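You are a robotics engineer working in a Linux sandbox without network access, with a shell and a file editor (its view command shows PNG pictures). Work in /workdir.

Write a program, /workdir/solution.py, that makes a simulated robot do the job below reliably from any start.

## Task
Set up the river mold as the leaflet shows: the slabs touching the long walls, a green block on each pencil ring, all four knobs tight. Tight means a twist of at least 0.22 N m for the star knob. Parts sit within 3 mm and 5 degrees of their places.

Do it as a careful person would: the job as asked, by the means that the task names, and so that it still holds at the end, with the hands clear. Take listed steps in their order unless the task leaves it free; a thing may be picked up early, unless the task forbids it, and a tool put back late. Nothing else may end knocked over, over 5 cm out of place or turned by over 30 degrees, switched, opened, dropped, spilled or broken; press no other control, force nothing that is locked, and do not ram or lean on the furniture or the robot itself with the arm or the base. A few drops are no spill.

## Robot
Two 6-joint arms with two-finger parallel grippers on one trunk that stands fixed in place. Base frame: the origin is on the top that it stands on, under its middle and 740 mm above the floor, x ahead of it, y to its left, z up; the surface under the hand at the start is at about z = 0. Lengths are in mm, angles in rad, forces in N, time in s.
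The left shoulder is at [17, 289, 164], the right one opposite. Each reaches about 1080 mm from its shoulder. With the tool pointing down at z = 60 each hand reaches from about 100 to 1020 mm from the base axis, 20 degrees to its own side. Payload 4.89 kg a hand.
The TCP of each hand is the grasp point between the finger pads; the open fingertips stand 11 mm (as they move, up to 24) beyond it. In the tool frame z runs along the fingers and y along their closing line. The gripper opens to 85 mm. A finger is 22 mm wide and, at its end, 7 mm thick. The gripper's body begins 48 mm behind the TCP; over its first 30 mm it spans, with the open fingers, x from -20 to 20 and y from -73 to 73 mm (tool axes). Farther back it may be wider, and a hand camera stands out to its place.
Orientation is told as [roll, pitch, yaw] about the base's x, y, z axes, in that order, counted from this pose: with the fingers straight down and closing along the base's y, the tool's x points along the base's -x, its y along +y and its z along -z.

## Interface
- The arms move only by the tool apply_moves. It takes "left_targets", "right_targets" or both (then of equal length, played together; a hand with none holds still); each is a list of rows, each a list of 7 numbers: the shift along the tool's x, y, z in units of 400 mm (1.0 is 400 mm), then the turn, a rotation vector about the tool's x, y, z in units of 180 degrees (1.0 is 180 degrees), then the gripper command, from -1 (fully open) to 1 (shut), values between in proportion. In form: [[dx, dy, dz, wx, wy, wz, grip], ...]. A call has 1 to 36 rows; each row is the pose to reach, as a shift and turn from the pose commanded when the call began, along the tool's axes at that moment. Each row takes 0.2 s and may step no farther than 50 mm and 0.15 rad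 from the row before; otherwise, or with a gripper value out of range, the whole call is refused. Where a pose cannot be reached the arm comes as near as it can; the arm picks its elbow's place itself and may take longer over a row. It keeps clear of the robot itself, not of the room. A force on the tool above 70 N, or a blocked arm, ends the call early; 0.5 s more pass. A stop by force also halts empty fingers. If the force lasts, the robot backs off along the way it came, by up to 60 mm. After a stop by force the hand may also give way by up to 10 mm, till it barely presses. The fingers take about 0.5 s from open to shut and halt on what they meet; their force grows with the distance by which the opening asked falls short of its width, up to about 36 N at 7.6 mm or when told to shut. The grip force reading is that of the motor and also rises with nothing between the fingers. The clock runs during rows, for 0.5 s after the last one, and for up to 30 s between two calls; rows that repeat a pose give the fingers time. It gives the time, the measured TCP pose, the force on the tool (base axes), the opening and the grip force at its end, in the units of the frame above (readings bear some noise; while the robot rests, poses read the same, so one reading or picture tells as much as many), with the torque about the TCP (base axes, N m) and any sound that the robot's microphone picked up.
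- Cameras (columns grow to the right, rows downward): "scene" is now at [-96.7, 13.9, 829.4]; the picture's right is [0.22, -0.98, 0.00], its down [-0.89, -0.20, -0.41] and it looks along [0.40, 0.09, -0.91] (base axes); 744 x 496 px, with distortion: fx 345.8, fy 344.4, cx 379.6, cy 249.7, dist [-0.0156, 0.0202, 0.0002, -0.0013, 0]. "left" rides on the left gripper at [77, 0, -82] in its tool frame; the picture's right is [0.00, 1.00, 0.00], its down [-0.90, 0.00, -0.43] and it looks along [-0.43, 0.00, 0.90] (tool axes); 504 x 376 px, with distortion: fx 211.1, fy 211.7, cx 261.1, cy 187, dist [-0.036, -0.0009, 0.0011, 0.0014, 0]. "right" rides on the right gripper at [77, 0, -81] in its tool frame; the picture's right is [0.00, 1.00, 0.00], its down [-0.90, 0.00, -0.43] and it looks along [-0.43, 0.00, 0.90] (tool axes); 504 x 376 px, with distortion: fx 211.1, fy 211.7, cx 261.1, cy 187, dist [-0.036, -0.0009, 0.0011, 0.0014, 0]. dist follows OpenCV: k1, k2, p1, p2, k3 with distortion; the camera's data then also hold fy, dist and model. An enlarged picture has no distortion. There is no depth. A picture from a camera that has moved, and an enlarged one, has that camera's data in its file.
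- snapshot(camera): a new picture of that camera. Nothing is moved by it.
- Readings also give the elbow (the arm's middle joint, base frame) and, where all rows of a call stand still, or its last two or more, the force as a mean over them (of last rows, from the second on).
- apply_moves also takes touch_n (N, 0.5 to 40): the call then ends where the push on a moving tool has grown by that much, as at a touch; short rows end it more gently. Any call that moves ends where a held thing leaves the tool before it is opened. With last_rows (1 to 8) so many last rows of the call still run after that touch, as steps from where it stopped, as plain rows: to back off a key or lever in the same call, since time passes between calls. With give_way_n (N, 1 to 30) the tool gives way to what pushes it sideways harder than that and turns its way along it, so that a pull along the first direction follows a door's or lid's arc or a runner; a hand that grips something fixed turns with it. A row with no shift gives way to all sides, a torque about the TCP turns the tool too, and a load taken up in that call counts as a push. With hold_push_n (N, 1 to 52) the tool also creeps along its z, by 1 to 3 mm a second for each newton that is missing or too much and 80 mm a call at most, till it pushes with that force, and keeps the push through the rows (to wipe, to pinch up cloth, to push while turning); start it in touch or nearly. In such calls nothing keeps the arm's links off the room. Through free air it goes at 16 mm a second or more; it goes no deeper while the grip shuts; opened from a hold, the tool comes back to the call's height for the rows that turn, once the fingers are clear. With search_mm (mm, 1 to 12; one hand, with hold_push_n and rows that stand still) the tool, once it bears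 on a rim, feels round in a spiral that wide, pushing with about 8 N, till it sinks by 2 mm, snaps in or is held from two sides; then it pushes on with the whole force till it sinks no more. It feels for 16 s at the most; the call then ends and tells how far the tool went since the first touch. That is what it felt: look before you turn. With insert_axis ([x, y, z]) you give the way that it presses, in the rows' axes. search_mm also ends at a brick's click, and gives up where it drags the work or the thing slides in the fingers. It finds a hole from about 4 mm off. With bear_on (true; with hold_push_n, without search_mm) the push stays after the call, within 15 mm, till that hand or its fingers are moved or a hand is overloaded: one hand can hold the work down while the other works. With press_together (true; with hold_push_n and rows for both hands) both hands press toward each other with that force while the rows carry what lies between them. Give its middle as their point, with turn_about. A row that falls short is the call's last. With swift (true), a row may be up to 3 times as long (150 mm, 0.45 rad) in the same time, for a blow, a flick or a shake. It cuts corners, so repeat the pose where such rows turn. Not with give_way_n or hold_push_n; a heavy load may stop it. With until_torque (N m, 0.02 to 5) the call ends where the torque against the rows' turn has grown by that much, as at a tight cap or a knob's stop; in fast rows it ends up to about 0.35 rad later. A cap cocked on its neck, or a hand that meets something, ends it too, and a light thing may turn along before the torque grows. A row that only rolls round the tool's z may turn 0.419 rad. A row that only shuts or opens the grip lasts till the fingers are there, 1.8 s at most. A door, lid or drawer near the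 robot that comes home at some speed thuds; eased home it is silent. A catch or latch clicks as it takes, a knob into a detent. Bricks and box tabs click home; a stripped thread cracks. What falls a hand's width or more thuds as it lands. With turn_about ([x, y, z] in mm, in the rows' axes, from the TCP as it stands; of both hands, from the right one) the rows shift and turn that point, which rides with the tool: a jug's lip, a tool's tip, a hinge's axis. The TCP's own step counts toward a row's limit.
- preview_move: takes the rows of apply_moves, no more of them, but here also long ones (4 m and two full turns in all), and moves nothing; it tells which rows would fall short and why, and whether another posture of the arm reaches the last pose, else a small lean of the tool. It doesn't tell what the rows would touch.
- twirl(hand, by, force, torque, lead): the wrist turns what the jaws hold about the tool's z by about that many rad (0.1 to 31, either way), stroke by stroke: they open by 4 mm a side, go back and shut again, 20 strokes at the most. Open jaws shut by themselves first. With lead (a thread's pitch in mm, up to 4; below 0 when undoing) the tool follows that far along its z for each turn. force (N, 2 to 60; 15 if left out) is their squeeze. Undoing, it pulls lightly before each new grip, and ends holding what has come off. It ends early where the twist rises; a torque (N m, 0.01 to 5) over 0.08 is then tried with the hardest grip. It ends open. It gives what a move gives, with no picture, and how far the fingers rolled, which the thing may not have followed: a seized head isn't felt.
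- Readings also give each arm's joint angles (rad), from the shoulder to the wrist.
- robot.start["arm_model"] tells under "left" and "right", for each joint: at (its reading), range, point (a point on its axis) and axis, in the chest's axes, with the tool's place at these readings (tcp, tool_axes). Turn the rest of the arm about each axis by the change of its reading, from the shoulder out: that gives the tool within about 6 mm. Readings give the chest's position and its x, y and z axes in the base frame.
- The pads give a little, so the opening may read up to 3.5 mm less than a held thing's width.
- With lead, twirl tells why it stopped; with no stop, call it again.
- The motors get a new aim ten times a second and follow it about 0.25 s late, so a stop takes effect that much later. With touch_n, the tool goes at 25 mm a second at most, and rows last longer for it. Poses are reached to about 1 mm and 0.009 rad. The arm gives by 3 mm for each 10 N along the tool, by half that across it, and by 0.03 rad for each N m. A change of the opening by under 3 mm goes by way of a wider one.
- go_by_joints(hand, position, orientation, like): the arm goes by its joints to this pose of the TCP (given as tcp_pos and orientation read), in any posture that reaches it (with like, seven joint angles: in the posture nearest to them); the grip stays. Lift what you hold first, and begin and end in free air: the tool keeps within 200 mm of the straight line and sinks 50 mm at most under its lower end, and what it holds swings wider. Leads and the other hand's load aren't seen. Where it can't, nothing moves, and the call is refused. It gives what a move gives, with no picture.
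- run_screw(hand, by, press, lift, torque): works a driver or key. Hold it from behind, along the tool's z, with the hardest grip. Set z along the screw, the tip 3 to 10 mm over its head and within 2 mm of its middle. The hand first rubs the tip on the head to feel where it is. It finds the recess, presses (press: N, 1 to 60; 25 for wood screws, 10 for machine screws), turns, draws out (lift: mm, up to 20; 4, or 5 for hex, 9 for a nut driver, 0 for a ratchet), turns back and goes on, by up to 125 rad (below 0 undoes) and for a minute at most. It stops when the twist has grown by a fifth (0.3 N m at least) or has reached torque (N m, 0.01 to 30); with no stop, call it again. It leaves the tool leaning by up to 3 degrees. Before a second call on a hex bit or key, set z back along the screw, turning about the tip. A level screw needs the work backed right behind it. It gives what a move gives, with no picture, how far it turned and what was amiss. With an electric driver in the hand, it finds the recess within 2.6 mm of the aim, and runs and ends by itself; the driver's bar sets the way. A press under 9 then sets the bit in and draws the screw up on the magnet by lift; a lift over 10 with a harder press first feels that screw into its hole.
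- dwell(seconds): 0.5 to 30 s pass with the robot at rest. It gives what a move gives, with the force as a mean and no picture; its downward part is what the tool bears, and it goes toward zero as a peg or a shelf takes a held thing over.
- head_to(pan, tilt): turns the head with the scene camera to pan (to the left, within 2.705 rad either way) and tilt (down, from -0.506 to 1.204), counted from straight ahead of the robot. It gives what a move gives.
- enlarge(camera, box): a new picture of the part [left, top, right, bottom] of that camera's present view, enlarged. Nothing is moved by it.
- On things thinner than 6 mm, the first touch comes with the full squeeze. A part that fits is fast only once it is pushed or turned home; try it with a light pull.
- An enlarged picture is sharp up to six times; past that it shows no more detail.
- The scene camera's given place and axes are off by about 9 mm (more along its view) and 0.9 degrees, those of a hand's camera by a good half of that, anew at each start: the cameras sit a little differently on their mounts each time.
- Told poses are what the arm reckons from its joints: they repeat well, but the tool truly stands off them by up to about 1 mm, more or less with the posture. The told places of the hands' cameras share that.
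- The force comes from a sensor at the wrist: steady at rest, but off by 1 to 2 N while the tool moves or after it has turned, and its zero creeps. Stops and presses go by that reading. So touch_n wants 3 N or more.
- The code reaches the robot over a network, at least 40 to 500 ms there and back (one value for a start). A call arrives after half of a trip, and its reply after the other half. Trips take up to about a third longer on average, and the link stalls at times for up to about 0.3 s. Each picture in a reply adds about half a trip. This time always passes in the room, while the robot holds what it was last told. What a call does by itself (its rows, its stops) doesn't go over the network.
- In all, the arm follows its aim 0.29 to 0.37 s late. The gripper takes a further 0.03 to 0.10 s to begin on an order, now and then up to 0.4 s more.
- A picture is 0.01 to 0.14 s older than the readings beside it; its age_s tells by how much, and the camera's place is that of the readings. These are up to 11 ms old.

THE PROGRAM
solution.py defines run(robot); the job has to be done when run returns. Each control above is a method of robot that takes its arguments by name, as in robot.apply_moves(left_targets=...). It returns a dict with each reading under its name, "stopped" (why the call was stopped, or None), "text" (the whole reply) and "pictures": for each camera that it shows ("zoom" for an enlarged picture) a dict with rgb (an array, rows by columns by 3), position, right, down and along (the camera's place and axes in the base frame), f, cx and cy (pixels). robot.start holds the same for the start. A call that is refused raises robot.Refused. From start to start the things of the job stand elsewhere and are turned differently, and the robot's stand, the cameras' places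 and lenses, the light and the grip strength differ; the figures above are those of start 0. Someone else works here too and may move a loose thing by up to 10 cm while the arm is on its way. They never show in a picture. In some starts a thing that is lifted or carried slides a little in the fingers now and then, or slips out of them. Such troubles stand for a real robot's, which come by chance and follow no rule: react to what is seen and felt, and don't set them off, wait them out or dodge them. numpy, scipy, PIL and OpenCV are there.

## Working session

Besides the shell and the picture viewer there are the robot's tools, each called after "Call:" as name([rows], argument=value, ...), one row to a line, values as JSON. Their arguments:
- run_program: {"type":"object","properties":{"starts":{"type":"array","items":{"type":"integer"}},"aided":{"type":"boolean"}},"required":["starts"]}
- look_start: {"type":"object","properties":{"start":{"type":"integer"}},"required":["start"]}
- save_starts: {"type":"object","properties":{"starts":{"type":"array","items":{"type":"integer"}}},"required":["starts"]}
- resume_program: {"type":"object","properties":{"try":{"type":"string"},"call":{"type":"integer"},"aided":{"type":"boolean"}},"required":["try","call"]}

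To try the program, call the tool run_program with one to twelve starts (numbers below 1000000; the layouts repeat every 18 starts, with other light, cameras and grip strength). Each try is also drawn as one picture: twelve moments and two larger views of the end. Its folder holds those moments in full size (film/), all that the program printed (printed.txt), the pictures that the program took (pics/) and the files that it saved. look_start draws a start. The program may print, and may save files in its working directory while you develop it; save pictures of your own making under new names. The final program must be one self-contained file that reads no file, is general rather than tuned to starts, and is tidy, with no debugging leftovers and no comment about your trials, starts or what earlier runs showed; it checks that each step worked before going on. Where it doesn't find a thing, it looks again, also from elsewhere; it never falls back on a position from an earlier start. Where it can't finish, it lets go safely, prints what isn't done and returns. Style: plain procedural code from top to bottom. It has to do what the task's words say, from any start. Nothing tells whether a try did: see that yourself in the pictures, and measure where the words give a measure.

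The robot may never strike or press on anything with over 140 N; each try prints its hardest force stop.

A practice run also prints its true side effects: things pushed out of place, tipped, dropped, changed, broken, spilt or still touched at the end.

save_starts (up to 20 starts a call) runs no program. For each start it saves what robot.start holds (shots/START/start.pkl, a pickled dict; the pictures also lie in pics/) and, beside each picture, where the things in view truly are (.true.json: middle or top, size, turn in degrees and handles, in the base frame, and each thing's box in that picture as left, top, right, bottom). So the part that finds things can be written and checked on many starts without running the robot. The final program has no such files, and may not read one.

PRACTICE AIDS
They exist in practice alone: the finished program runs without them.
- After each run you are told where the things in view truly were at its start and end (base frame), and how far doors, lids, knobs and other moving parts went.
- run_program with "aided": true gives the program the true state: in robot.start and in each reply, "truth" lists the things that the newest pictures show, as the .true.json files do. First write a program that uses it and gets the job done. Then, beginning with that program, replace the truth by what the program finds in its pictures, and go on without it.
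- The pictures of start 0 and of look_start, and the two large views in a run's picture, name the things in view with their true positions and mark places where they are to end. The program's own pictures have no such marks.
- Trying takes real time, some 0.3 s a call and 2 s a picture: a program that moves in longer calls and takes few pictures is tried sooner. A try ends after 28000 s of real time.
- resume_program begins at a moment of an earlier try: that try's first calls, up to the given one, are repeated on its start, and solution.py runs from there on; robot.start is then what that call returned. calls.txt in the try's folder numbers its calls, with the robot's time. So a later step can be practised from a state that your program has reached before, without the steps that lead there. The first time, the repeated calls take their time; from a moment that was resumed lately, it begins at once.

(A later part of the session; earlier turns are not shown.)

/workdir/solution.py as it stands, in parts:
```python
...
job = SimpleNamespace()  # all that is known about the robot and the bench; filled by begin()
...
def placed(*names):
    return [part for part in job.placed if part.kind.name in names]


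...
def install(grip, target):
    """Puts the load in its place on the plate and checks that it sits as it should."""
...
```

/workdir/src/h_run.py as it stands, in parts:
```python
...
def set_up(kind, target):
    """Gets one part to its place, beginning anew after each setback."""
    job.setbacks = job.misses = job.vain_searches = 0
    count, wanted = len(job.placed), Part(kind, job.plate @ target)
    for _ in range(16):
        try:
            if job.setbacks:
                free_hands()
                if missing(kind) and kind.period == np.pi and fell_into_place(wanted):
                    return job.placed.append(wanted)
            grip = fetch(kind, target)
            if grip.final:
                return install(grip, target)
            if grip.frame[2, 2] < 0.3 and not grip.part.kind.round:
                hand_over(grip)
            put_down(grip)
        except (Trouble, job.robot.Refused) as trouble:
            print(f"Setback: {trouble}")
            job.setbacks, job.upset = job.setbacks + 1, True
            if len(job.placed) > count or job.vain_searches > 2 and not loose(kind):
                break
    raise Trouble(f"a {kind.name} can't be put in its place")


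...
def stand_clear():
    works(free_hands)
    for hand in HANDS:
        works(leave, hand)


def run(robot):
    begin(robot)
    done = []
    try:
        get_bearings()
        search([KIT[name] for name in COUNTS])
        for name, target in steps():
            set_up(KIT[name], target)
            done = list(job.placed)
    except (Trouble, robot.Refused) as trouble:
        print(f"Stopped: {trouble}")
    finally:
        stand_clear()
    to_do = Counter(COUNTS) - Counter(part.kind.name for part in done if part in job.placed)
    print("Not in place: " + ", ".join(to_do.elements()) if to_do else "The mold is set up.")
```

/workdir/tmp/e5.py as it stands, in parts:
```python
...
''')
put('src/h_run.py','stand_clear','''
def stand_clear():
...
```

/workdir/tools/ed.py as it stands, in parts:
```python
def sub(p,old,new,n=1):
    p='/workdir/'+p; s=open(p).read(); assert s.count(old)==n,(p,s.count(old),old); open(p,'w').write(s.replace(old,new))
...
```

Call:
run_program(starts=[132,133,134,135,136,137,138,139,140,141], aided=true)

```text
start 132: the program ran to its end; ended at 484 s after 222 calls; force stops 0; side effects: none; picture: runs/034_start132/film.png
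truly, at the start (base frame, mm): walnut slab middle [373.0, 310.0, 10.0], turned 0.0 degrees; long wall middle [455.0, 471.0, 22.0], turned 5.0 degrees; short wall middle [473.0, -98.0, 22.0], turned -85.0 degrees; clamp bar middle [462.0, -269.0, 7.0], turned -90.0 degrees; walnut slab middle [373.0, 400.0, 10.0], turned 0.0 degrees; long wall middle [357.0, 590.0, 22.0], turned -172.0 degrees; short wall middle [534.0, -193.0, 22.0], turned 117.0 degrees; clamp bar middle [584.0, -381.0, 7.0], turned 80.0 degrees; hold-down block middle [314.0, -155.0, 12.0], turned 92.0 degrees; hold-down block middle [111.0, 11.0, 12.0], turned -81.0 degrees; hold-down block middle [286.0, -259.0, 12.0], turned 4.0 degrees; hold-down block middle [184.0, 137.0, 12.0], turned -163.0 degrees; star knob middle [227.0, -156.0, 10.0], turned -151.0 degrees; star knob middle [268.0, -391.0, 10.0], turned 127.0 degrees; star knob middle [144.0, -322.0, 10.0], turned 93.0 degrees; star knob middle [382.0, -199.0, 10.0], turned -15.0 degrees
truly, at the end (base frame, mm): walnut slab middle [373.0, 310.0, 10.0], turned 0.0 degrees; long wall middle [283.0, 90.0, 40.0], turned -90.0 degrees; short wall middle [368.0, -45.0, 40.0], turned -90.0 degrees; clamp bar middle [462.0, -269.0, 7.0], turned -90.0 degrees; walnut slab middle [373.0, 400.0, 10.0], turned 0.0 degrees; long wall middle [453.0, 91.0, 40.0], turned -90.0 degrees; short wall middle [368.0, 227.0, 40.0], turned 90.0 degrees; clamp bar middle [584.0, -381.0, 7.0], turned 80.0 degrees; hold-down block middle [314.0, -155.0, 12.0], turned 92.0 degrees; hold-down block middle [111.0, 11.0, 12.0], turned -81.0 degrees; hold-down block middle [286.0, -259.0, 12.0], turned 4.0 degrees; hold-down block middle [184.0, 137.0, 12.0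], turned -163.0 degrees; star knob middle [227.0, -156.0, 10.0], turned -151.0 degrees; star knob middle [268.0, -391.0, 10.0], turned 127.0 degrees; star knob middle [144.0, -322.0, 10.0], turned 93.0 degrees; star knob middle [382.0, -199.0, 10.0], turned -15.0 degrees
real 780 cpu 97 pictures 92 MB 333
<run_path>.Done
Setback: let go on purpose

start 133: the program ran to its end; ended at 435 s after 197 calls; force stops 0; side effects: none; picture: runs/034_start133/film.png
truly, at the start (base frame, mm): walnut slab middle [398.0, 311.0, 10.0], turned -1.0 degrees; long wall middle [303.0, 497.0, 22.0], turned 9.0 degrees; short wall middle [166.0, -87.0, 22.0], turned -3.0 degrees; clamp bar middle [490.0, -267.0, 7.0], turned -82.0 degrees; walnut slab middle [383.0, 405.0, 10.0], turned 0.0 degrees; long wall middle [416.0, 604.0, 22.0], turned -167.0 degrees; short wall middle [641.0, -154.0, 22.0], turned 65.0 degrees; clamp bar middle [469.0, -333.0, 7.0], turned -88.0 degrees; hold-down block middle [281.0, -151.0, 12.0], turned -109.0 degrees; hold-down block middle [331.0, -271.0, 12.0], turned -144.0 degrees; hold-down block middle [215.0, -186.0, 12.0], turned -5.0 degrees; hold-down block middle [195.0, 102.0, 12.0], turned -100.0 degrees; star knob middle [61.0, -292.0, 10.0], turned -154.0 degrees; star knob middle [68.0, -178.0, 10.0], turned -88.0 degrees; star knob middle [441.0, -137.0, 10.0], turned -126.0 degrees; star knob middle [242.0, -391.0, 10.0], turned 145.0 degrees
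truly, at the end (base frame, mm): walnut slab middle [398.0, 311.0, 10.0], turned -1.0 degrees; long wall middle [453.0, 90.0, 40.0], turned -90.0 degrees; short wall middle [369.0, -46.0, 40.0], turned 90.0 degrees; clamp bar middle [490.0, -267.0, 7.0], turned -82.0 degrees; walnut slab middle [383.0, 405.0, 10.0], turned 0.0 degrees; long wall middle [283.0, 91.0, 40.0], turned 90.0 degrees; short wall middle [368.0, 227.0, 40.0], turned -90.0 degrees; clamp bar middle [469.0, -333.0, 7.0], turned -88.0 degrees; hold-down block middle [281.0, -151.0, 12.0], turned -109.0 degrees; hold-down block middle [331.0, -271.0, 12.0], turned -144.0 degrees; hold-down block middle [215.0, -186.0, 12.0], turned -5.0 degrees; hold-down block middle [195.0, 102.0, 12.0], turned -100.0 degrees; star knob middle [68.0, -178.0, 10.0], turned -88.0 degrees; star knob middle [516.0, -163.0, 10.0], turned -126.0 degrees; star knob middle [242.0, -391.0, 10.0], turned 145.0 degrees; address label middle [306.0, 832.0, 75.0], turned -90.0 degrees
real 686 cpu 83 pictures 76 MB 307
<run_path>.Done
Setback: no way for the right hand to [327. -47. 137.]
Setback: let go on purpose

start 134: the program ran to its end; ended at 284 s after 133 calls; force stops 0; side effects: none; picture: runs/034_start134/film.png
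truly, at the start (base frame, mm): walnut slab middle [242.0, 306.0, 10.0], turned 4.0 degrees; long wall middle [339.0, 578.0, 22.0], turned -8.0 degrees; short wall middle [454.0, -130.0, 22.0], turned -93.0 degrees; clamp bar middle [494.0, -279.0, 7.0], turned -84.0 degrees; walnut slab middle [304.0, 412.0, 10.0], turned 1.0 degrees; long wall middle [311.0, 486.0, 22.0], turned -175.0 degrees; short wall middle [445.0, -191.0, 22.0], turned 71.0 degrees; clamp bar middle [469.0, -380.0, 7.0], turned -114.0 degrees; hold-down block middle [228.0, -257.0, 12.0], turned 132.0 degrees; hold-down block middle [217.0, -450.0, 12.0], turned -37.0 degrees; hold-down block middle [227.0, -153.0, 12.0], turned 155.0 degrees; hold-down block middle [227.0, -323.0, 12.0], turned 109.0 degrees; star knob middle [198.0, 78.0, 10.0], turned 177.0 degrees; star knob middle [209.0, -80.0, 10.0], turned -19.0 degrees; star knob middle [129.0, -177.0, 10.0], turned 107.0 degrees; star knob middle [316.0, -252.0, 10.0], turned -132.0 degrees
truly, at the end (base frame, mm): walnut slab middle [242.0, 306.0, 10.0], turned 4.0 degrees; long wall middle [283.0, 90.0, 40.0], turned 90.0 degrees; short wall middle [367.0, 227.0, 40.0], turned -90.0 degrees; clamp bar middle [494.0, -279.0, 7.0], turned -84.0 degrees; walnut slab middle [304.0, 412.0, 10.0], turned 1.0 degrees; long wall middle [453.0, 90.0, 40.0], turned -90.0 degrees; short wall middle [368.0, -46.0, 40.0], turned 90.0 degrees; clamp bar middle [469.0, -380.0, 7.0], turned -114.0 degrees; hold-down block middle [228.0, -257.0, 12.0], turned 132.0 degrees; hold-down block middle [217.0, -450.0, 12.0], turned -37.0 degrees; hold-down block middle [227.0, -153.0, 12.0], turned 155.0 degrees; hold-down block middle [227.0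, -323.0, 12.0], turned 109.0 degrees; star knob middle [198.0, 78.0, 10.0], turned 177.0 degrees; star knob middle [209.0, -80.0, 10.0], turned -19.0 degrees; star knob middle [129.0, -177.0, 10.0], turned 107.0 degrees; star knob middle [316.0, -252.0, 10.0], turned -132.0 degrees
real 417 cpu 40 pictures 49 MB 257
<run_path>.Done
Setback: let go on purpose

start 135: the program ran to its end; ended at 477 s after 207 calls; force stops 0; side effects: none; picture: runs/034_start135/film.png
truly, at the start (base frame, mm): walnut slab middle [366.0, 307.0, 10.0], turned 1.0 degrees; long wall middle [374.0, 502.0, 22.0], turned -8.0 degrees; short wall middle [411.0, -150.0, 22.0], turned 86.0 degrees; clamp bar middle [497.0, -269.0, 7.0], turned -87.0 degrees; walnut slab middle [340.0, 419.0, 10.0], turned 2.0 degrees; long wall middle [267.0, 620.0, 22.0], turned -8.0 degrees; short wall middle [368.0, -430.0, 22.0], turned 162.0 degrees; clamp bar middle [453.0, -327.0, 7.0], turned -90.0 degrees; hold-down block middle [197.0, 13.0, 12.0], turned -36.0 degrees; hold-down block middle [309.0, -312.0, 12.0], turned -4.0 degrees; hold-down block middle [240.0, -206.0, 12.0], turned -26.0 degrees; hold-down block middle [53.0, -278.0, 12.0], turned -58.0 degrees; star knob middle [369.0, -208.0, 10.0], turned 151.0 degrees; star knob middle [478.0, -458.0, 10.0], turned -164.0 degrees; star knob middle [304.0, -210.0, 10.0], turned 162.0 degrees; star knob middle [533.0, -146.0, 10.0], turned 56.0 degrees
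truly, at the end (base frame, mm): walnut slab middle [366.0, 307.0, 10.0], turned 1.0 degrees; long wall middle [283.0, 90.0, 40.0], turned 90.0 degrees; short wall middle [368.0, 227.0, 40.0], turned 90.0 degrees; clamp bar middle [497.0, -269.0, 7.0], turned -87.0 degrees; walnut slab middle [340.0, 419.0, 10.0], turned 2.0 degrees; long wall middle [453.0, 90.0, 40.0], turned -90.0 degrees; short wall middle [368.0, -46.0, 40.0], turned -90.0 degrees; clamp bar middle [453.0, -327.0, 7.0], turned -90.0 degrees; hold-down block middle [197.0, 13.0, 12.0], turned -36.0 degrees; hold-down block middle [309.0, -312.0, 12.0], turned -4.0 degrees; hold-down block middle [240.0, -206.0, 12.0], turned -26.0 degrees; hold-down block middle [53.0, -278.0, 12.0], turned -58.0 degrees; star knob middle [369.0, -208.0, 10.0], turned 151.0 degrees; star knob middle [478.0, -458.0, 10.0], turned -164.0 degrees; star knob middle [304.0, -210.0, 10.0], turned 162.0 degrees; star knob middle [533.0, -146.0, 10.0], turned 56.0 degrees
real 749 cpu 81 pictures 87 MB 325
<run_path>.Done
Setback: let go on purpose

start 136: the program ran to its end; ended at 456 s after 191 calls; force stops 0; side effects: none; picture: runs/034_start136/film.png
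truly, at the start (base frame, mm): walnut slab middle [358.0, 307.0, 10.0], turned 0.0 degrees; long wall middle [483.0, 477.0, 22.0], turned 2.0 degrees; short wall middle [161.0, 77.0, 22.0], turned 13.0 degrees; clamp bar middle [454.0, -275.0, 7.0], turned 91.0 degrees; walnut slab middle [350.0, 396.0, 10.0], turned -5.0 degrees; short wall middle [520.0, -172.0, 22.0], turned -113.0 degrees; clamp bar middle [538.0, -386.0, 7.0], turned -125.0 degrees; hold-down block middle [536.0, -91.0, 12.0], turned 109.0 degrees; hold-down block middle [143.0, -292.0, 12.0], turned -86.0 degrees; hold-down block middle [310.0, -381.0, 12.0], turned 94.0 degrees; hold-down block middle [244.0, -319.0, 12.0], turned -85.0 degrees; star knob middle [47.0, -220.0, 10.0], turned 41.0 degrees; star knob middle [185.0, -87.0, 10.0], turned -74.0 degrees; star knob middle [390.0, -140.0, 10.0], turned -178.0 degrees; star knob middle [266.0, -202.0, 10.0], turned -152.0 degrees; leaflet middle [633.0, 165.0, 133.0], turned -95.0 degrees
truly, at the end (base frame, mm): walnut slab middle [358.0, 307.0, 10.0], turned 0.0 degrees; long wall middle [453.0, 91.0, 40.0], turned -90.0 degrees; short wall middle [369.0, -45.0, 40.0], turned 90.0 degrees; clamp bar middle [454.0, -275.0, 7.0], turned 91.0 degrees; walnut slab middle [350.0, 396.0, 10.0], turned -5.0 degrees; long wall middle [283.0, 90.0, 40.0], turned 90.0 degrees; short wall middle [368.0, 227.0, 40.0], turned -90.0 degrees; clamp bar middle [538.0, -386.0, 7.0], turned -125.0 degrees; hold-down block middle [536.0, -91.0, 12.0], turned 109.0 degrees; hold-down block middle [310.0, -381.0, 12.0], turned 94.0 degrees; hold-down block middle [244.0, -319.0, 12.0], turned -85.0 degrees; star knob middle [47.0, -220.0, 10.0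], turned 41.0 degrees; star knob middle [185.0, -87.0, 10.0], turned -74.0 degrees; star knob middle [390.0, -140.0, 10.0], turned -178.0 degrees; star knob middle [266.0, -202.0, 10.0], turned -152.0 degrees; address label middle [306.0, 832.0, 75.0], turned -90.0 degrees
real 684 cpu 77 pictures 78 MB 336
<run_path>.Done
Setback: let go on purpose

start 137: the program ran to its end; ended at 519 s after 236 calls; force stops 0; side effects: none; picture: runs/034_start137/film.png
truly, at the start (base frame, mm): walnut slab middle [353.0, 314.0, 10.0], turned 3.0 degrees; long wall middle [375.0, 474.0, 22.0], turned 0.0 degrees; short wall middle [430.0, -110.0, 22.0], turned -93.0 degrees; clamp bar middle [385.0, -256.0, 7.0], turned -86.0 degrees; walnut slab middle [395.0, 410.0, 10.0], turned 0.0 degrees; long wall middle [419.0, 565.0, 22.0], turned 15.0 degrees; short wall middle [400.0, -196.0, 22.0], turned -90.0 degrees; clamp bar middle [450.0, -395.0, 7.0], turned 132.0 degrees; hold-down block middle [239.0, -287.0, 12.0], turned 34.0 degrees; hold-down block middle [151.0, 1.0, 12.0], turned 6.0 degrees; hold-down block middle [103.0, -219.0, 12.0], turned 37.0 degrees; hold-down block middle [420.0, -154.0, 12.0], turned 171.0 degrees; star knob middle [276.0, -131.0, 10.0], turned -77.0 degrees; star knob middle [89.0, -32.0, 10.0], turned 38.0 degrees; star knob middle [309.0, -347.0, 10.0], turned 103.0 degrees; leaflet middle [632.0, 113.0, 133.0], turned -92.0 degrees
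truly, at the end (base frame, mm): walnut slab middle [353.0, 314.0, 10.0], turned 3.0 degrees; long wall middle [454.0, 90.0, 40.0], turned -90.0 degrees; short wall middle [368.0, -46.0, 40.0], turned 90.0 degrees; clamp bar middle [385.0, -256.0, 7.0], turned -86.0 degrees; walnut slab middle [395.0, 410.0, 10.0], turned 0.0 degrees; long wall middle [283.0, 90.0, 40.0], turned 90.0 degrees; short wall middle [369.0, 227.0, 40.0], turned -90.0 degrees; clamp bar middle [450.0, -395.0, 7.0], turned 132.0 degrees; hold-down block middle [239.0, -287.0, 12.0], turned 34.0 degrees; hold-down block middle [151.0, 1.0, 12.0], turned 6.0 degrees; hold-down block middle [103.0, -219.0, 12.0], turned 37.0 degrees; hold-down block middle [420.0, -154.0, 12.0], turned 171.0 degrees; star knob middle [276.0, -131.0, 10.0], turned -77.0 degrees; star knob middle [89.0, -32.0, 10.0], turned 38.0 degrees; star knob middle [309.0, -347.0, 10.0], turned 103.0 degrees; address label middle [306.0, 832.0, 75.0], turned -90.0 degrees
truly, parts that move: brown mailer right front ear turns from 90 (shut) to 0 (open) degrees: -0 at the start, -0 to -0 on the way, -0 at the end
real 857 cpu 89 pictures 97 MB 327
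<run_path>.Done
Setback: the left hand stopped on its way: stopped in row 8 (left hand): the held thing left the tool; the commanded pose is now the measured one
Setback: let go on purpose

start 138: the program ran to its end; ended at 261 s after 130 calls; force stops 0; side effects: none; picture: runs/034_start138/film.png
truly, at the start (base frame, mm): walnut slab middle [237.0, 313.0, 10.0], turned 177.0 degrees; long wall middle [429.0, 497.0, 22.0], turned 0.0 degrees; short wall middle [430.0, -142.0, 22.0], turned -69.0 degrees; clamp bar middle [417.0, -275.0, 7.0], turned -97.0 degrees; walnut slab middle [347.0, 410.0, 10.0], turned 4.0 degrees; long wall middle [358.0, 573.0, 22.0], turned 173.0 degrees; short wall middle [525.0, -216.0, 22.0], turned -83.0 degrees; clamp bar middle [485.0, -405.0, 7.0], turned 108.0 degrees; hold-down block middle [160.0, 48.0, 12.0], turned -47.0 degrees; hold-down block middle [171.0, -253.0, 12.0], turned 135.0 degrees; hold-down block middle [314.0, -142.0, 12.0], turned -69.0 degrees; hold-down block middle [261.0, -308.0, 12.0], turned -175.0 degrees; star knob middle [250.0, -431.0, 10.0], turned 53.0 degrees; star knob middle [45.0, -133.0, 10.0], turned -174.0 degrees; star knob middle [152.0, -160.0, 10.0], turned -143.0 degrees; star knob middle [21.0, -224.0, 10.0], turned -37.0 degrees
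truly, at the end (base frame, mm): walnut slab middle [237.0, 313.0, 10.0], turned 177.0 degrees; long wall middle [453.0, 91.0, 40.0], turned -90.0 degrees; short wall middle [368.0, -45.0, 40.0], turned -90.0 degrees; clamp bar middle [417.0, -275.0, 7.0], turned -97.0 degrees; walnut slab middle [347.0, 410.0, 10.0], turned 4.0 degrees; long wall middle [283.0, 91.0, 40.0], turned 90.0 degrees; short wall middle [369.0, 227.0, 40.0], turned -90.0 degrees; clamp bar middle [485.0, -405.0, 7.0], turned 108.0 degrees; hold-down block middle [160.0, 48.0, 12.0], turned -47.0 degrees; hold-down block middle [171.0, -253.0, 12.0], turned 135.0 degrees; hold-down block middle [314.0, -142.0, 12.0], turned -69.0 degrees; hold-down block middle [261.0, -308.0, 12.0], turned -175.0 degrees; star knob middle [250.0, -431.0, 10.0], turned 53.0 degrees; star knob middle [45.0, -133.0, 10.0], turned -174.0 degrees; star knob middle [152.0, -160.0, 10.0], turned -143.0 degrees; star knob middle [21.0, -224.0, 10.0], turned -37.0 degrees
real 404 cpu 37 pictures 48 MB 252
<run_path>.Done
Setback: let go on purpose

start 139: the program ran to its end; ended at 455 s after 192 calls; force stops 0; side effects: none; picture: runs/034_start139/film.png
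truly, at the start (base frame, mm): walnut slab middle [345.0, 314.0, 10.0], turned 4.0 degrees; long wall middle [342.0, 480.0, 22.0], turned 2.0 degrees; short wall middle [473.0, -424.0, 22.0], turned -103.0 degrees; clamp bar middle [384.0, -273.0, 7.0], turned 76.0 degrees; walnut slab middle [422.0, 411.0, 10.0], turned 2.0 degrees; long wall middle [323.0, 601.0, 22.0], turned -6.0 degrees; short wall middle [427.0, -114.0, 22.0], turned 114.0 degrees; clamp bar middle [367.0, -355.0, 7.0], turned 94.0 degrees; hold-down block middle [142.0, -66.0, 12.0], turned -42.0 degrees; hold-down block middle [145.0, 2.0, 12.0], turned 51.0 degrees; hold-down block middle [474.0, -192.0, 12.0], turned 144.0 degrees; hold-down block middle [273.0, -183.0, 12.0], turned -77.0 degrees; star knob middle [96.0, -264.0, 10.0], turned -29.0 degrees; star knob middle [238.0, -111.0, 10.0], turned -66.0 degrees; star knob middle [176.0, -176.0, 10.0], turned 42.0 degrees; star knob middle [320.0, -430.0, 10.0], turned 7.0 degrees
truly, at the end (base frame, mm): walnut slab middle [345.0, 314.0, 10.0], turned 4.0 degrees; long wall middle [453.0, 91.0, 40.0], turned -90.0 degrees; short wall middle [368.0, -45.0, 40.0], turned -90.0 degrees; clamp bar middle [384.0, -273.0, 7.0], turned 76.0 degrees; walnut slab middle [422.0, 411.0, 10.0], turned 2.0 degrees; long wall middle [283.0, 91.0, 40.0], turned 90.0 degrees; short wall middle [369.0, 227.0, 40.0], turned 90.0 degrees; clamp bar middle [367.0, -355.0, 7.0], turned 94.0 degrees; hold-down block middle [142.0, -66.0, 12.0], turned -42.0 degrees; hold-down block middle [145.0, 2.0, 12.0], turned 51.0 degrees; hold-down block middle [474.0, -192.0, 12.0], turned 144.0 degrees; hold-down block middle [273.0, -183.0, 12.0],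 turned -77.0 degrees; star knob middle [96.0, -264.0, 10.0], turned -29.0 degrees; star knob middle [238.0, -111.0, 10.0], turned -66.0 degrees; star knob middle [176.0, -176.0, 10.0], turned 42.0 degrees; star knob middle [320.0, -430.0, 10.0], turned 7.0 degrees
real 731 cpu 120 pictures 82 MB 297
<run_path>.Done
Setback: let go on purpose

start 140: the program ran to its end; ended at 707 s after 261 calls; force stops 0; side effects: none; picture: runs/034_start140/film.png
truly, at the start (base frame, mm): walnut slab middle [370.0, 259.0, 10.0], turned -1.0 degrees; long wall middle [369.0, 426.0, 22.0], turned 0.0 degrees; short wall middle [440.0, -172.0, 22.0], turned -96.0 degrees; clamp bar middle [426.0, -314.0, 7.0], turned -90.0 degrees; walnut slab middle [333.0, 356.0, 10.0], turned -1.0 degrees; short wall middle [453.0, -240.0, 22.0], turned -112.0 degrees; clamp bar middle [637.0, -378.0, 7.0], turned 7.0 degrees; hold-down block middle [189.0, -41.0, 12.0], turned -63.0 degrees; hold-down block middle [383.0, -425.0, 12.0], turned -45.0 degrees; hold-down block middle [133.0, -97.0, 12.0], turned 33.0 degrees; hold-down block middle [259.0, -154.0, 12.0], turned -3.0 degrees; star knob middle [178.0, -195.0, 10.0], turned 177.0 degrees; star knob middle [445.0, -414.0, 10.0], turned 54.0 degrees; star knob middle [261.0, -319.0, 10.0], turned 68.0 degrees; leaflet middle [622.0, 115.0, 133.0], turned -92.0 degrees
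truly, at the end (base frame, mm): walnut slab middle [370.0, 259.0, 10.0], turned -1.0 degrees; long wall middle [453.0, 40.0, 40.0], turned -90.0 degrees; short wall middle [369.0, 177.0, 40.0], turned -90.0 degrees; clamp bar middle [426.0, -314.0, 7.0], turned -90.0 degrees; walnut slab middle [333.0, 356.0, 10.0], turned -1.0 degrees; long wall middle [283.0, 40.0, 40.0], turned 90.0 degrees; short wall middle [386.0, -71.0, 65.0], turned -89.0 degrees; clamp bar middle [637.0, -378.0, 7.0], turned 7.0 degrees; hold-down block middle [189.0, -41.0, 12.0], turned -63.0 degrees; hold-down block middle [383.0, -425.0, 12.0], turned -45.0 degrees; hold-down block middle [133.0, -97.0, 12.0], turned 33.0 degrees; hold-down block middle [259.0, -154.0, 12.0], turned -3.0 degrees; star knob middle [178.0, -195.0, 10.0], turned 177.0 degrees; star knob middle [445.0, -414.0, 10.0], turned 54.0 degrees; star knob middle [261.0, -319.0, 10.0], turned 68.0 degrees; address label middle [306.0, 782.0, 75.0], turned -90.0 degrees
real 1157 cpu 222 pictures 124 MB 328
<run_path>.Done
Setback: no short wall is to be found
Setback: let go on purpose

start 141: the program ran to its end; ended at 562 s after 227 calls; force stops 0; side effects: none; picture: runs/034_start141/film.png
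truly, at the start (base frame, mm): walnut slab middle [297.0, 317.0, 10.0], turned -180.0 degrees; short wall middle [532.0, -208.0, 22.0], turned -83.0 degrees; clamp bar middle [514.0, -306.0, 7.0], turned 83.0 degrees; walnut slab middle [275.0, 402.0, 10.0], turned -2.0 degrees; short wall middle [291.0, -372.0, 22.0], turned 8.0 degrees; clamp bar middle [242.0, -143.0, 7.0], turned -88.0 degrees; hold-down block middle [236.0, 100.0, 12.0], turned 167.0 degrees; hold-down block middle [184.0, -273.0, 12.0], turned 10.0 degrees; hold-down block middle [411.0, -392.0, 12.0], turned -113.0 degrees; hold-down block middle [316.0, -246.0, 12.0], turned 86.0 degrees; star knob middle [257.0, -212.0, 10.0], turned -8.0 degrees; star knob middle [397.0, -181.0, 10.0], turned -34.0 degrees; star knob middle [160.0, 49.0, 10.0], turned -67.0 degrees; star knob middle [172.0, -337.0, 10.0], turned 81.0 degrees; leaflet middle [637.0, 56.0, 133.0], turned -93.0 degrees
truly, at the end (base frame, mm): walnut slab middle [297.0, 317.0, 10.0], turned -180.0 degrees; long wall middle [453.0, 91.0, 40.0], turned -90.0 degrees; short wall middle [369.0, 227.0, 40.0], turned 90.0 degrees; clamp bar middle [514.0, -306.0, 7.0], turned 83.0 degrees; walnut slab middle [275.0, 402.0, 10.0], turned -2.0 degrees; long wall middle [283.0, 91.0, 40.0], turned 90.0 degrees; short wall middle [368.0, -45.0, 40.0], turned 90.0 degrees; clamp bar middle [242.0, -143.0, 7.0], turned -88.0 degrees; hold-down block middle [236.0, 100.0, 12.0], turned 167.0 degrees; hold-down block middle [184.0, -273.0, 12.0], turned 10.0 degrees; hold-down block middle [411.0, -392.0, 12.0], turned -113.0 degrees; hold-down block middle [316.0, -246.0, 12.0], turned 86.0 degrees; star knob middle [257.0, -212.0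, 10.0], turned -8.0 degrees; star knob middle [397.0, -181.0, 10.0], turned -34.0 degrees; star knob middle [160.0, 49.0, 10.0], turned -67.0 degrees; address label middle [306.0, 832.0, 75.0], turned -90.0 degrees
real 919 cpu 94 pictures 95 MB 399
<run_path>.Done
Setback: let go on purpose
```

```bash
cd /workdir; for n in 132 133 134 135 136 137 138 139 140 141; do ./ev 034_start$n FEEL_TOP | grep -v "^INSERT\|final True" | cut -c1-110; done
```

```text
== /workdir/runs/034_start132
TIP share 0
TIP empty False
LOCATE long wall True 46 [437 175 28 90 0 89]
TIP long wall 0 [449 99 176 0 -0 -91]
Setback: let go on purpose
TIP share 6
LOCATE knob False 218 [226 -156 9 0 0 119]
LOCATE long wall True 172 [396 114 28 90 0 95]
PICK long wall right [374 112 28 90 0 95] grip [-32 14 22 90 0 180] gap 54 final False
PUT_DOWN long wall [410 490 0 0 0 178]
Traceback (most recent call last):
== /workdir/runs/034_start133
TIP share 0
TIP empty False
LOCATE short wall True 58 [423 34 40 0 0 88]
TIP short wall 0 [369 218 138 0 0 -0]
Setback: let go on purpose
TIP share 0
LOCATE short wall False 180 [364 323 26 90 0 14]
PICK short wall left [358 344 26 90 0 14] grip [32 18 22 -90 0 0] gap 54 final False
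PUT_DOWN short wall [462 -198 0 0 0 0]
Setback: no way for the right hand to [327 -47 137]
PUT_DOWN short wall [462 -198 0 0 0 178]
LOCATE knob False 0 [172 -96 36]
Traceback (most recent call last):
== /workdir/runs/034_start134
TIP share 0
TIP empty False
LOCATE long wall True 40 [283 172 28 90 0 91]
TIP short wall 0 [368 226 140 0 0 1]
Setback: let go on purpose
TIP share 89
FEEL_TOP short wall 0.8
Traceback (most recent call last):
== /workdir/runs/034_start135
TIP share 0
TIP empty False
LOCATE short wall True 60 [309 62 40 0 0 89]
TIP short wall 1 [341 48 157 0 16 33]
Setback: let go on purpose
TIP share 0
LOCATE short wall True 207 [374 -7 24 90 0 -114]
PICK short wall right [394 -16 24 90 0 -114] grip [32 18 22 90 0 180] gap 54 final False
PUT_DOWN short wall [374 506 0 0 0 178]
Traceback (most recent call last):
== /workdir/runs/034_start136
TIP short wall 0 [358 200 143 0 0 -8]
Setback: let go on purpose
TIP share 3
LOCATE short wall True 162 [351 224 24 90 0 131]
PICK short wall right [336 210 24 90 0 131] grip [-32 18 22 90 0 180] gap 54 final False
PUT_DOWN short wall [462 466 0 0 0 178]
TIP share 0
TIP empty False
LOCATE short wall True 60 [308 94 40 0 0 90]
Traceback (most recent call last):
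== /workdir/runs/034_start137
TIP share 0
TIP empty False
LOCATE short wall True 49 [426 35 40 0 0 90]
FEEL_TOP short wall 0.1
TIP short wall 0 [368 -45 138 0 0 -0]
Setback: let go on purpose
TIP share 0
LOCATE short wall True 181 [381 -4 49 97 -16 -24]
PICK short wall right [389 15 52 97 -16 -24] grip [32 18 22 -90 0 0] gap 54 final False
PUT_DOWN short wall [480 488 0 0 0 0]
Setback: the left hand stopped on its way: r8 the held thing left the tool
TIP share 0
LOCATE short wall False 216 [480 488 22 0 -0 -0]
Traceback (most recent call last):
== /workdir/runs/034_start138
FEEL_TOP long wall 0.5
FEEL_TOP long wall 0.3
TIP share 0
TIP empty False
LOCATE short wall True 60 [308 146 40 0 -0 90]
TIP short wall 0 [367 -46 138 0 0 -0]
Setback: let go on purpose
TIP share 96
FEEL_TOP short wall -0.0
Traceback (most recent call last):
== /workdir/runs/034_start139
TIP long wall 1 [407 68 177 0 0 -95]
Setback: let go on purpose
TIP share 2
LOCATE long wall True 137 [401 75 40 0 0 79]
TIP share 0
TIP empty False
LOCATE short wall True 50 [323 134 24 90 0 90]
Traceback (most recent call last):
== /workdir/runs/034_start140
TIP share 0
TIP empty False
LOCATE long wall True 44 [293 124 28 90 0 88]
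TIP short wall 1 [377 -72 142 0 -0 3]
Setback: let go on purpose
TIP share 0
LOCATE short wall True 72 [304 62 40 0 -0 90]
LOCATE short wall True 78 [308 23 40 0 0 89]
LOCATE short wall True 82 [381 -53 80 88 -20 1]
Setback: no short wall is to be found
TIP share 0
Traceback (most recent call last):
== /workdir/runs/034_start141
TIP share 0
TIP empty False
LOCATE long wall True 44 [272 38 39 0 -0 91]
TIP short wall 1 [340 175 156 0 0 18]
Setback: let go on purpose
TIP share 0
LOCATE short wall False 0 [378 660 44]
LOCATE short wall True 164 [349 153 23 90 0 64]
LOCATE block False 214 [235 100 12 0 0 87]
PICK short wall right [329 163 23 90 0 64] grip [32 18 22 90 0 180] gap 54 final False
PUT_DOWN short wall [298 486 0 0 0 178]
Traceback (most recent call last):
```

```bash
cd /workdir && cat > tmp/e1.py <<'E'
from ed import *
sub('src/h_run.py','''                    return job.placed.append(wanted)
''','''                    job.placed.append(wanted)
                    return
''')
sub('src/h_run.py','''                return install(grip, target)
''','''                install(grip, target)
                return
''')
sub('src/h_run.py','''    except (Trouble, robot.Refused) as trouble:
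        print(f"Stopped: {trouble}")
    finally:
        stand_clear()
''','''    except Exception as trouble:  # whatever ends the job early, the hands still have to let go
        print(f"Stopped: {trouble!r}")
    stand_clear()
''')
E
PYTHONPATH=tools python3 tmp/e1.py && ./build.sh && awk 'length>120' solution.py; wc -l solution.py; python3 - <<'E'
import ast,re
s=open('/workdir/solution.py').read(); t=ast.parse(s)
names=[n.id for n in ast.walk(t) if isinstance(n,ast.Name) and isinstance(n.ctx,ast.Load)]
top=[]
for n in t.body:
    if isinstance(n,(ast.FunctionDef,ast.ClassDef)): top.append(n.name)
    elif isinstance(n,ast.Assign): top+=[x.id for tg in n.targets for x in ast.walk(tg) if isinstance(x,ast.Name)]
    elif isinstance(n,(ast.Import,ast.ImportFrom)): top+=[(a.asname or a.name) for a in n.names]
print('unused',[n for n in top if n not in names]); print('dups',{n for n in top if top.count(n)>1})
for f in [n for n in ast.walk(t) if isinstance(n,ast.FunctionDef)]:
    st={n.id for n in ast.walk(f) if isinstance(n,ast.Name) and isinstance(n.ctx,ast.Store)}|{a.arg for a in f.args.args}
    ld={n.id for n in ast.walk(f) if isinstance(n,ast.Name) and isinstance(n.ctx,ast.Load)}
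    if st-ld-{'_'}: print(f.name,st-ld-{'_'})
print(re.findall(r'.*(?:truth|open\(|pickle|DEV|trial|TODO).*',s))
E
rm -rf tmp/src_035; cp -r src tmp/src_035; rm -f runs/01[0-8]_*/log.pkl
```

```text
1756 solution.py
unused ['run']
dups set()
[]
```

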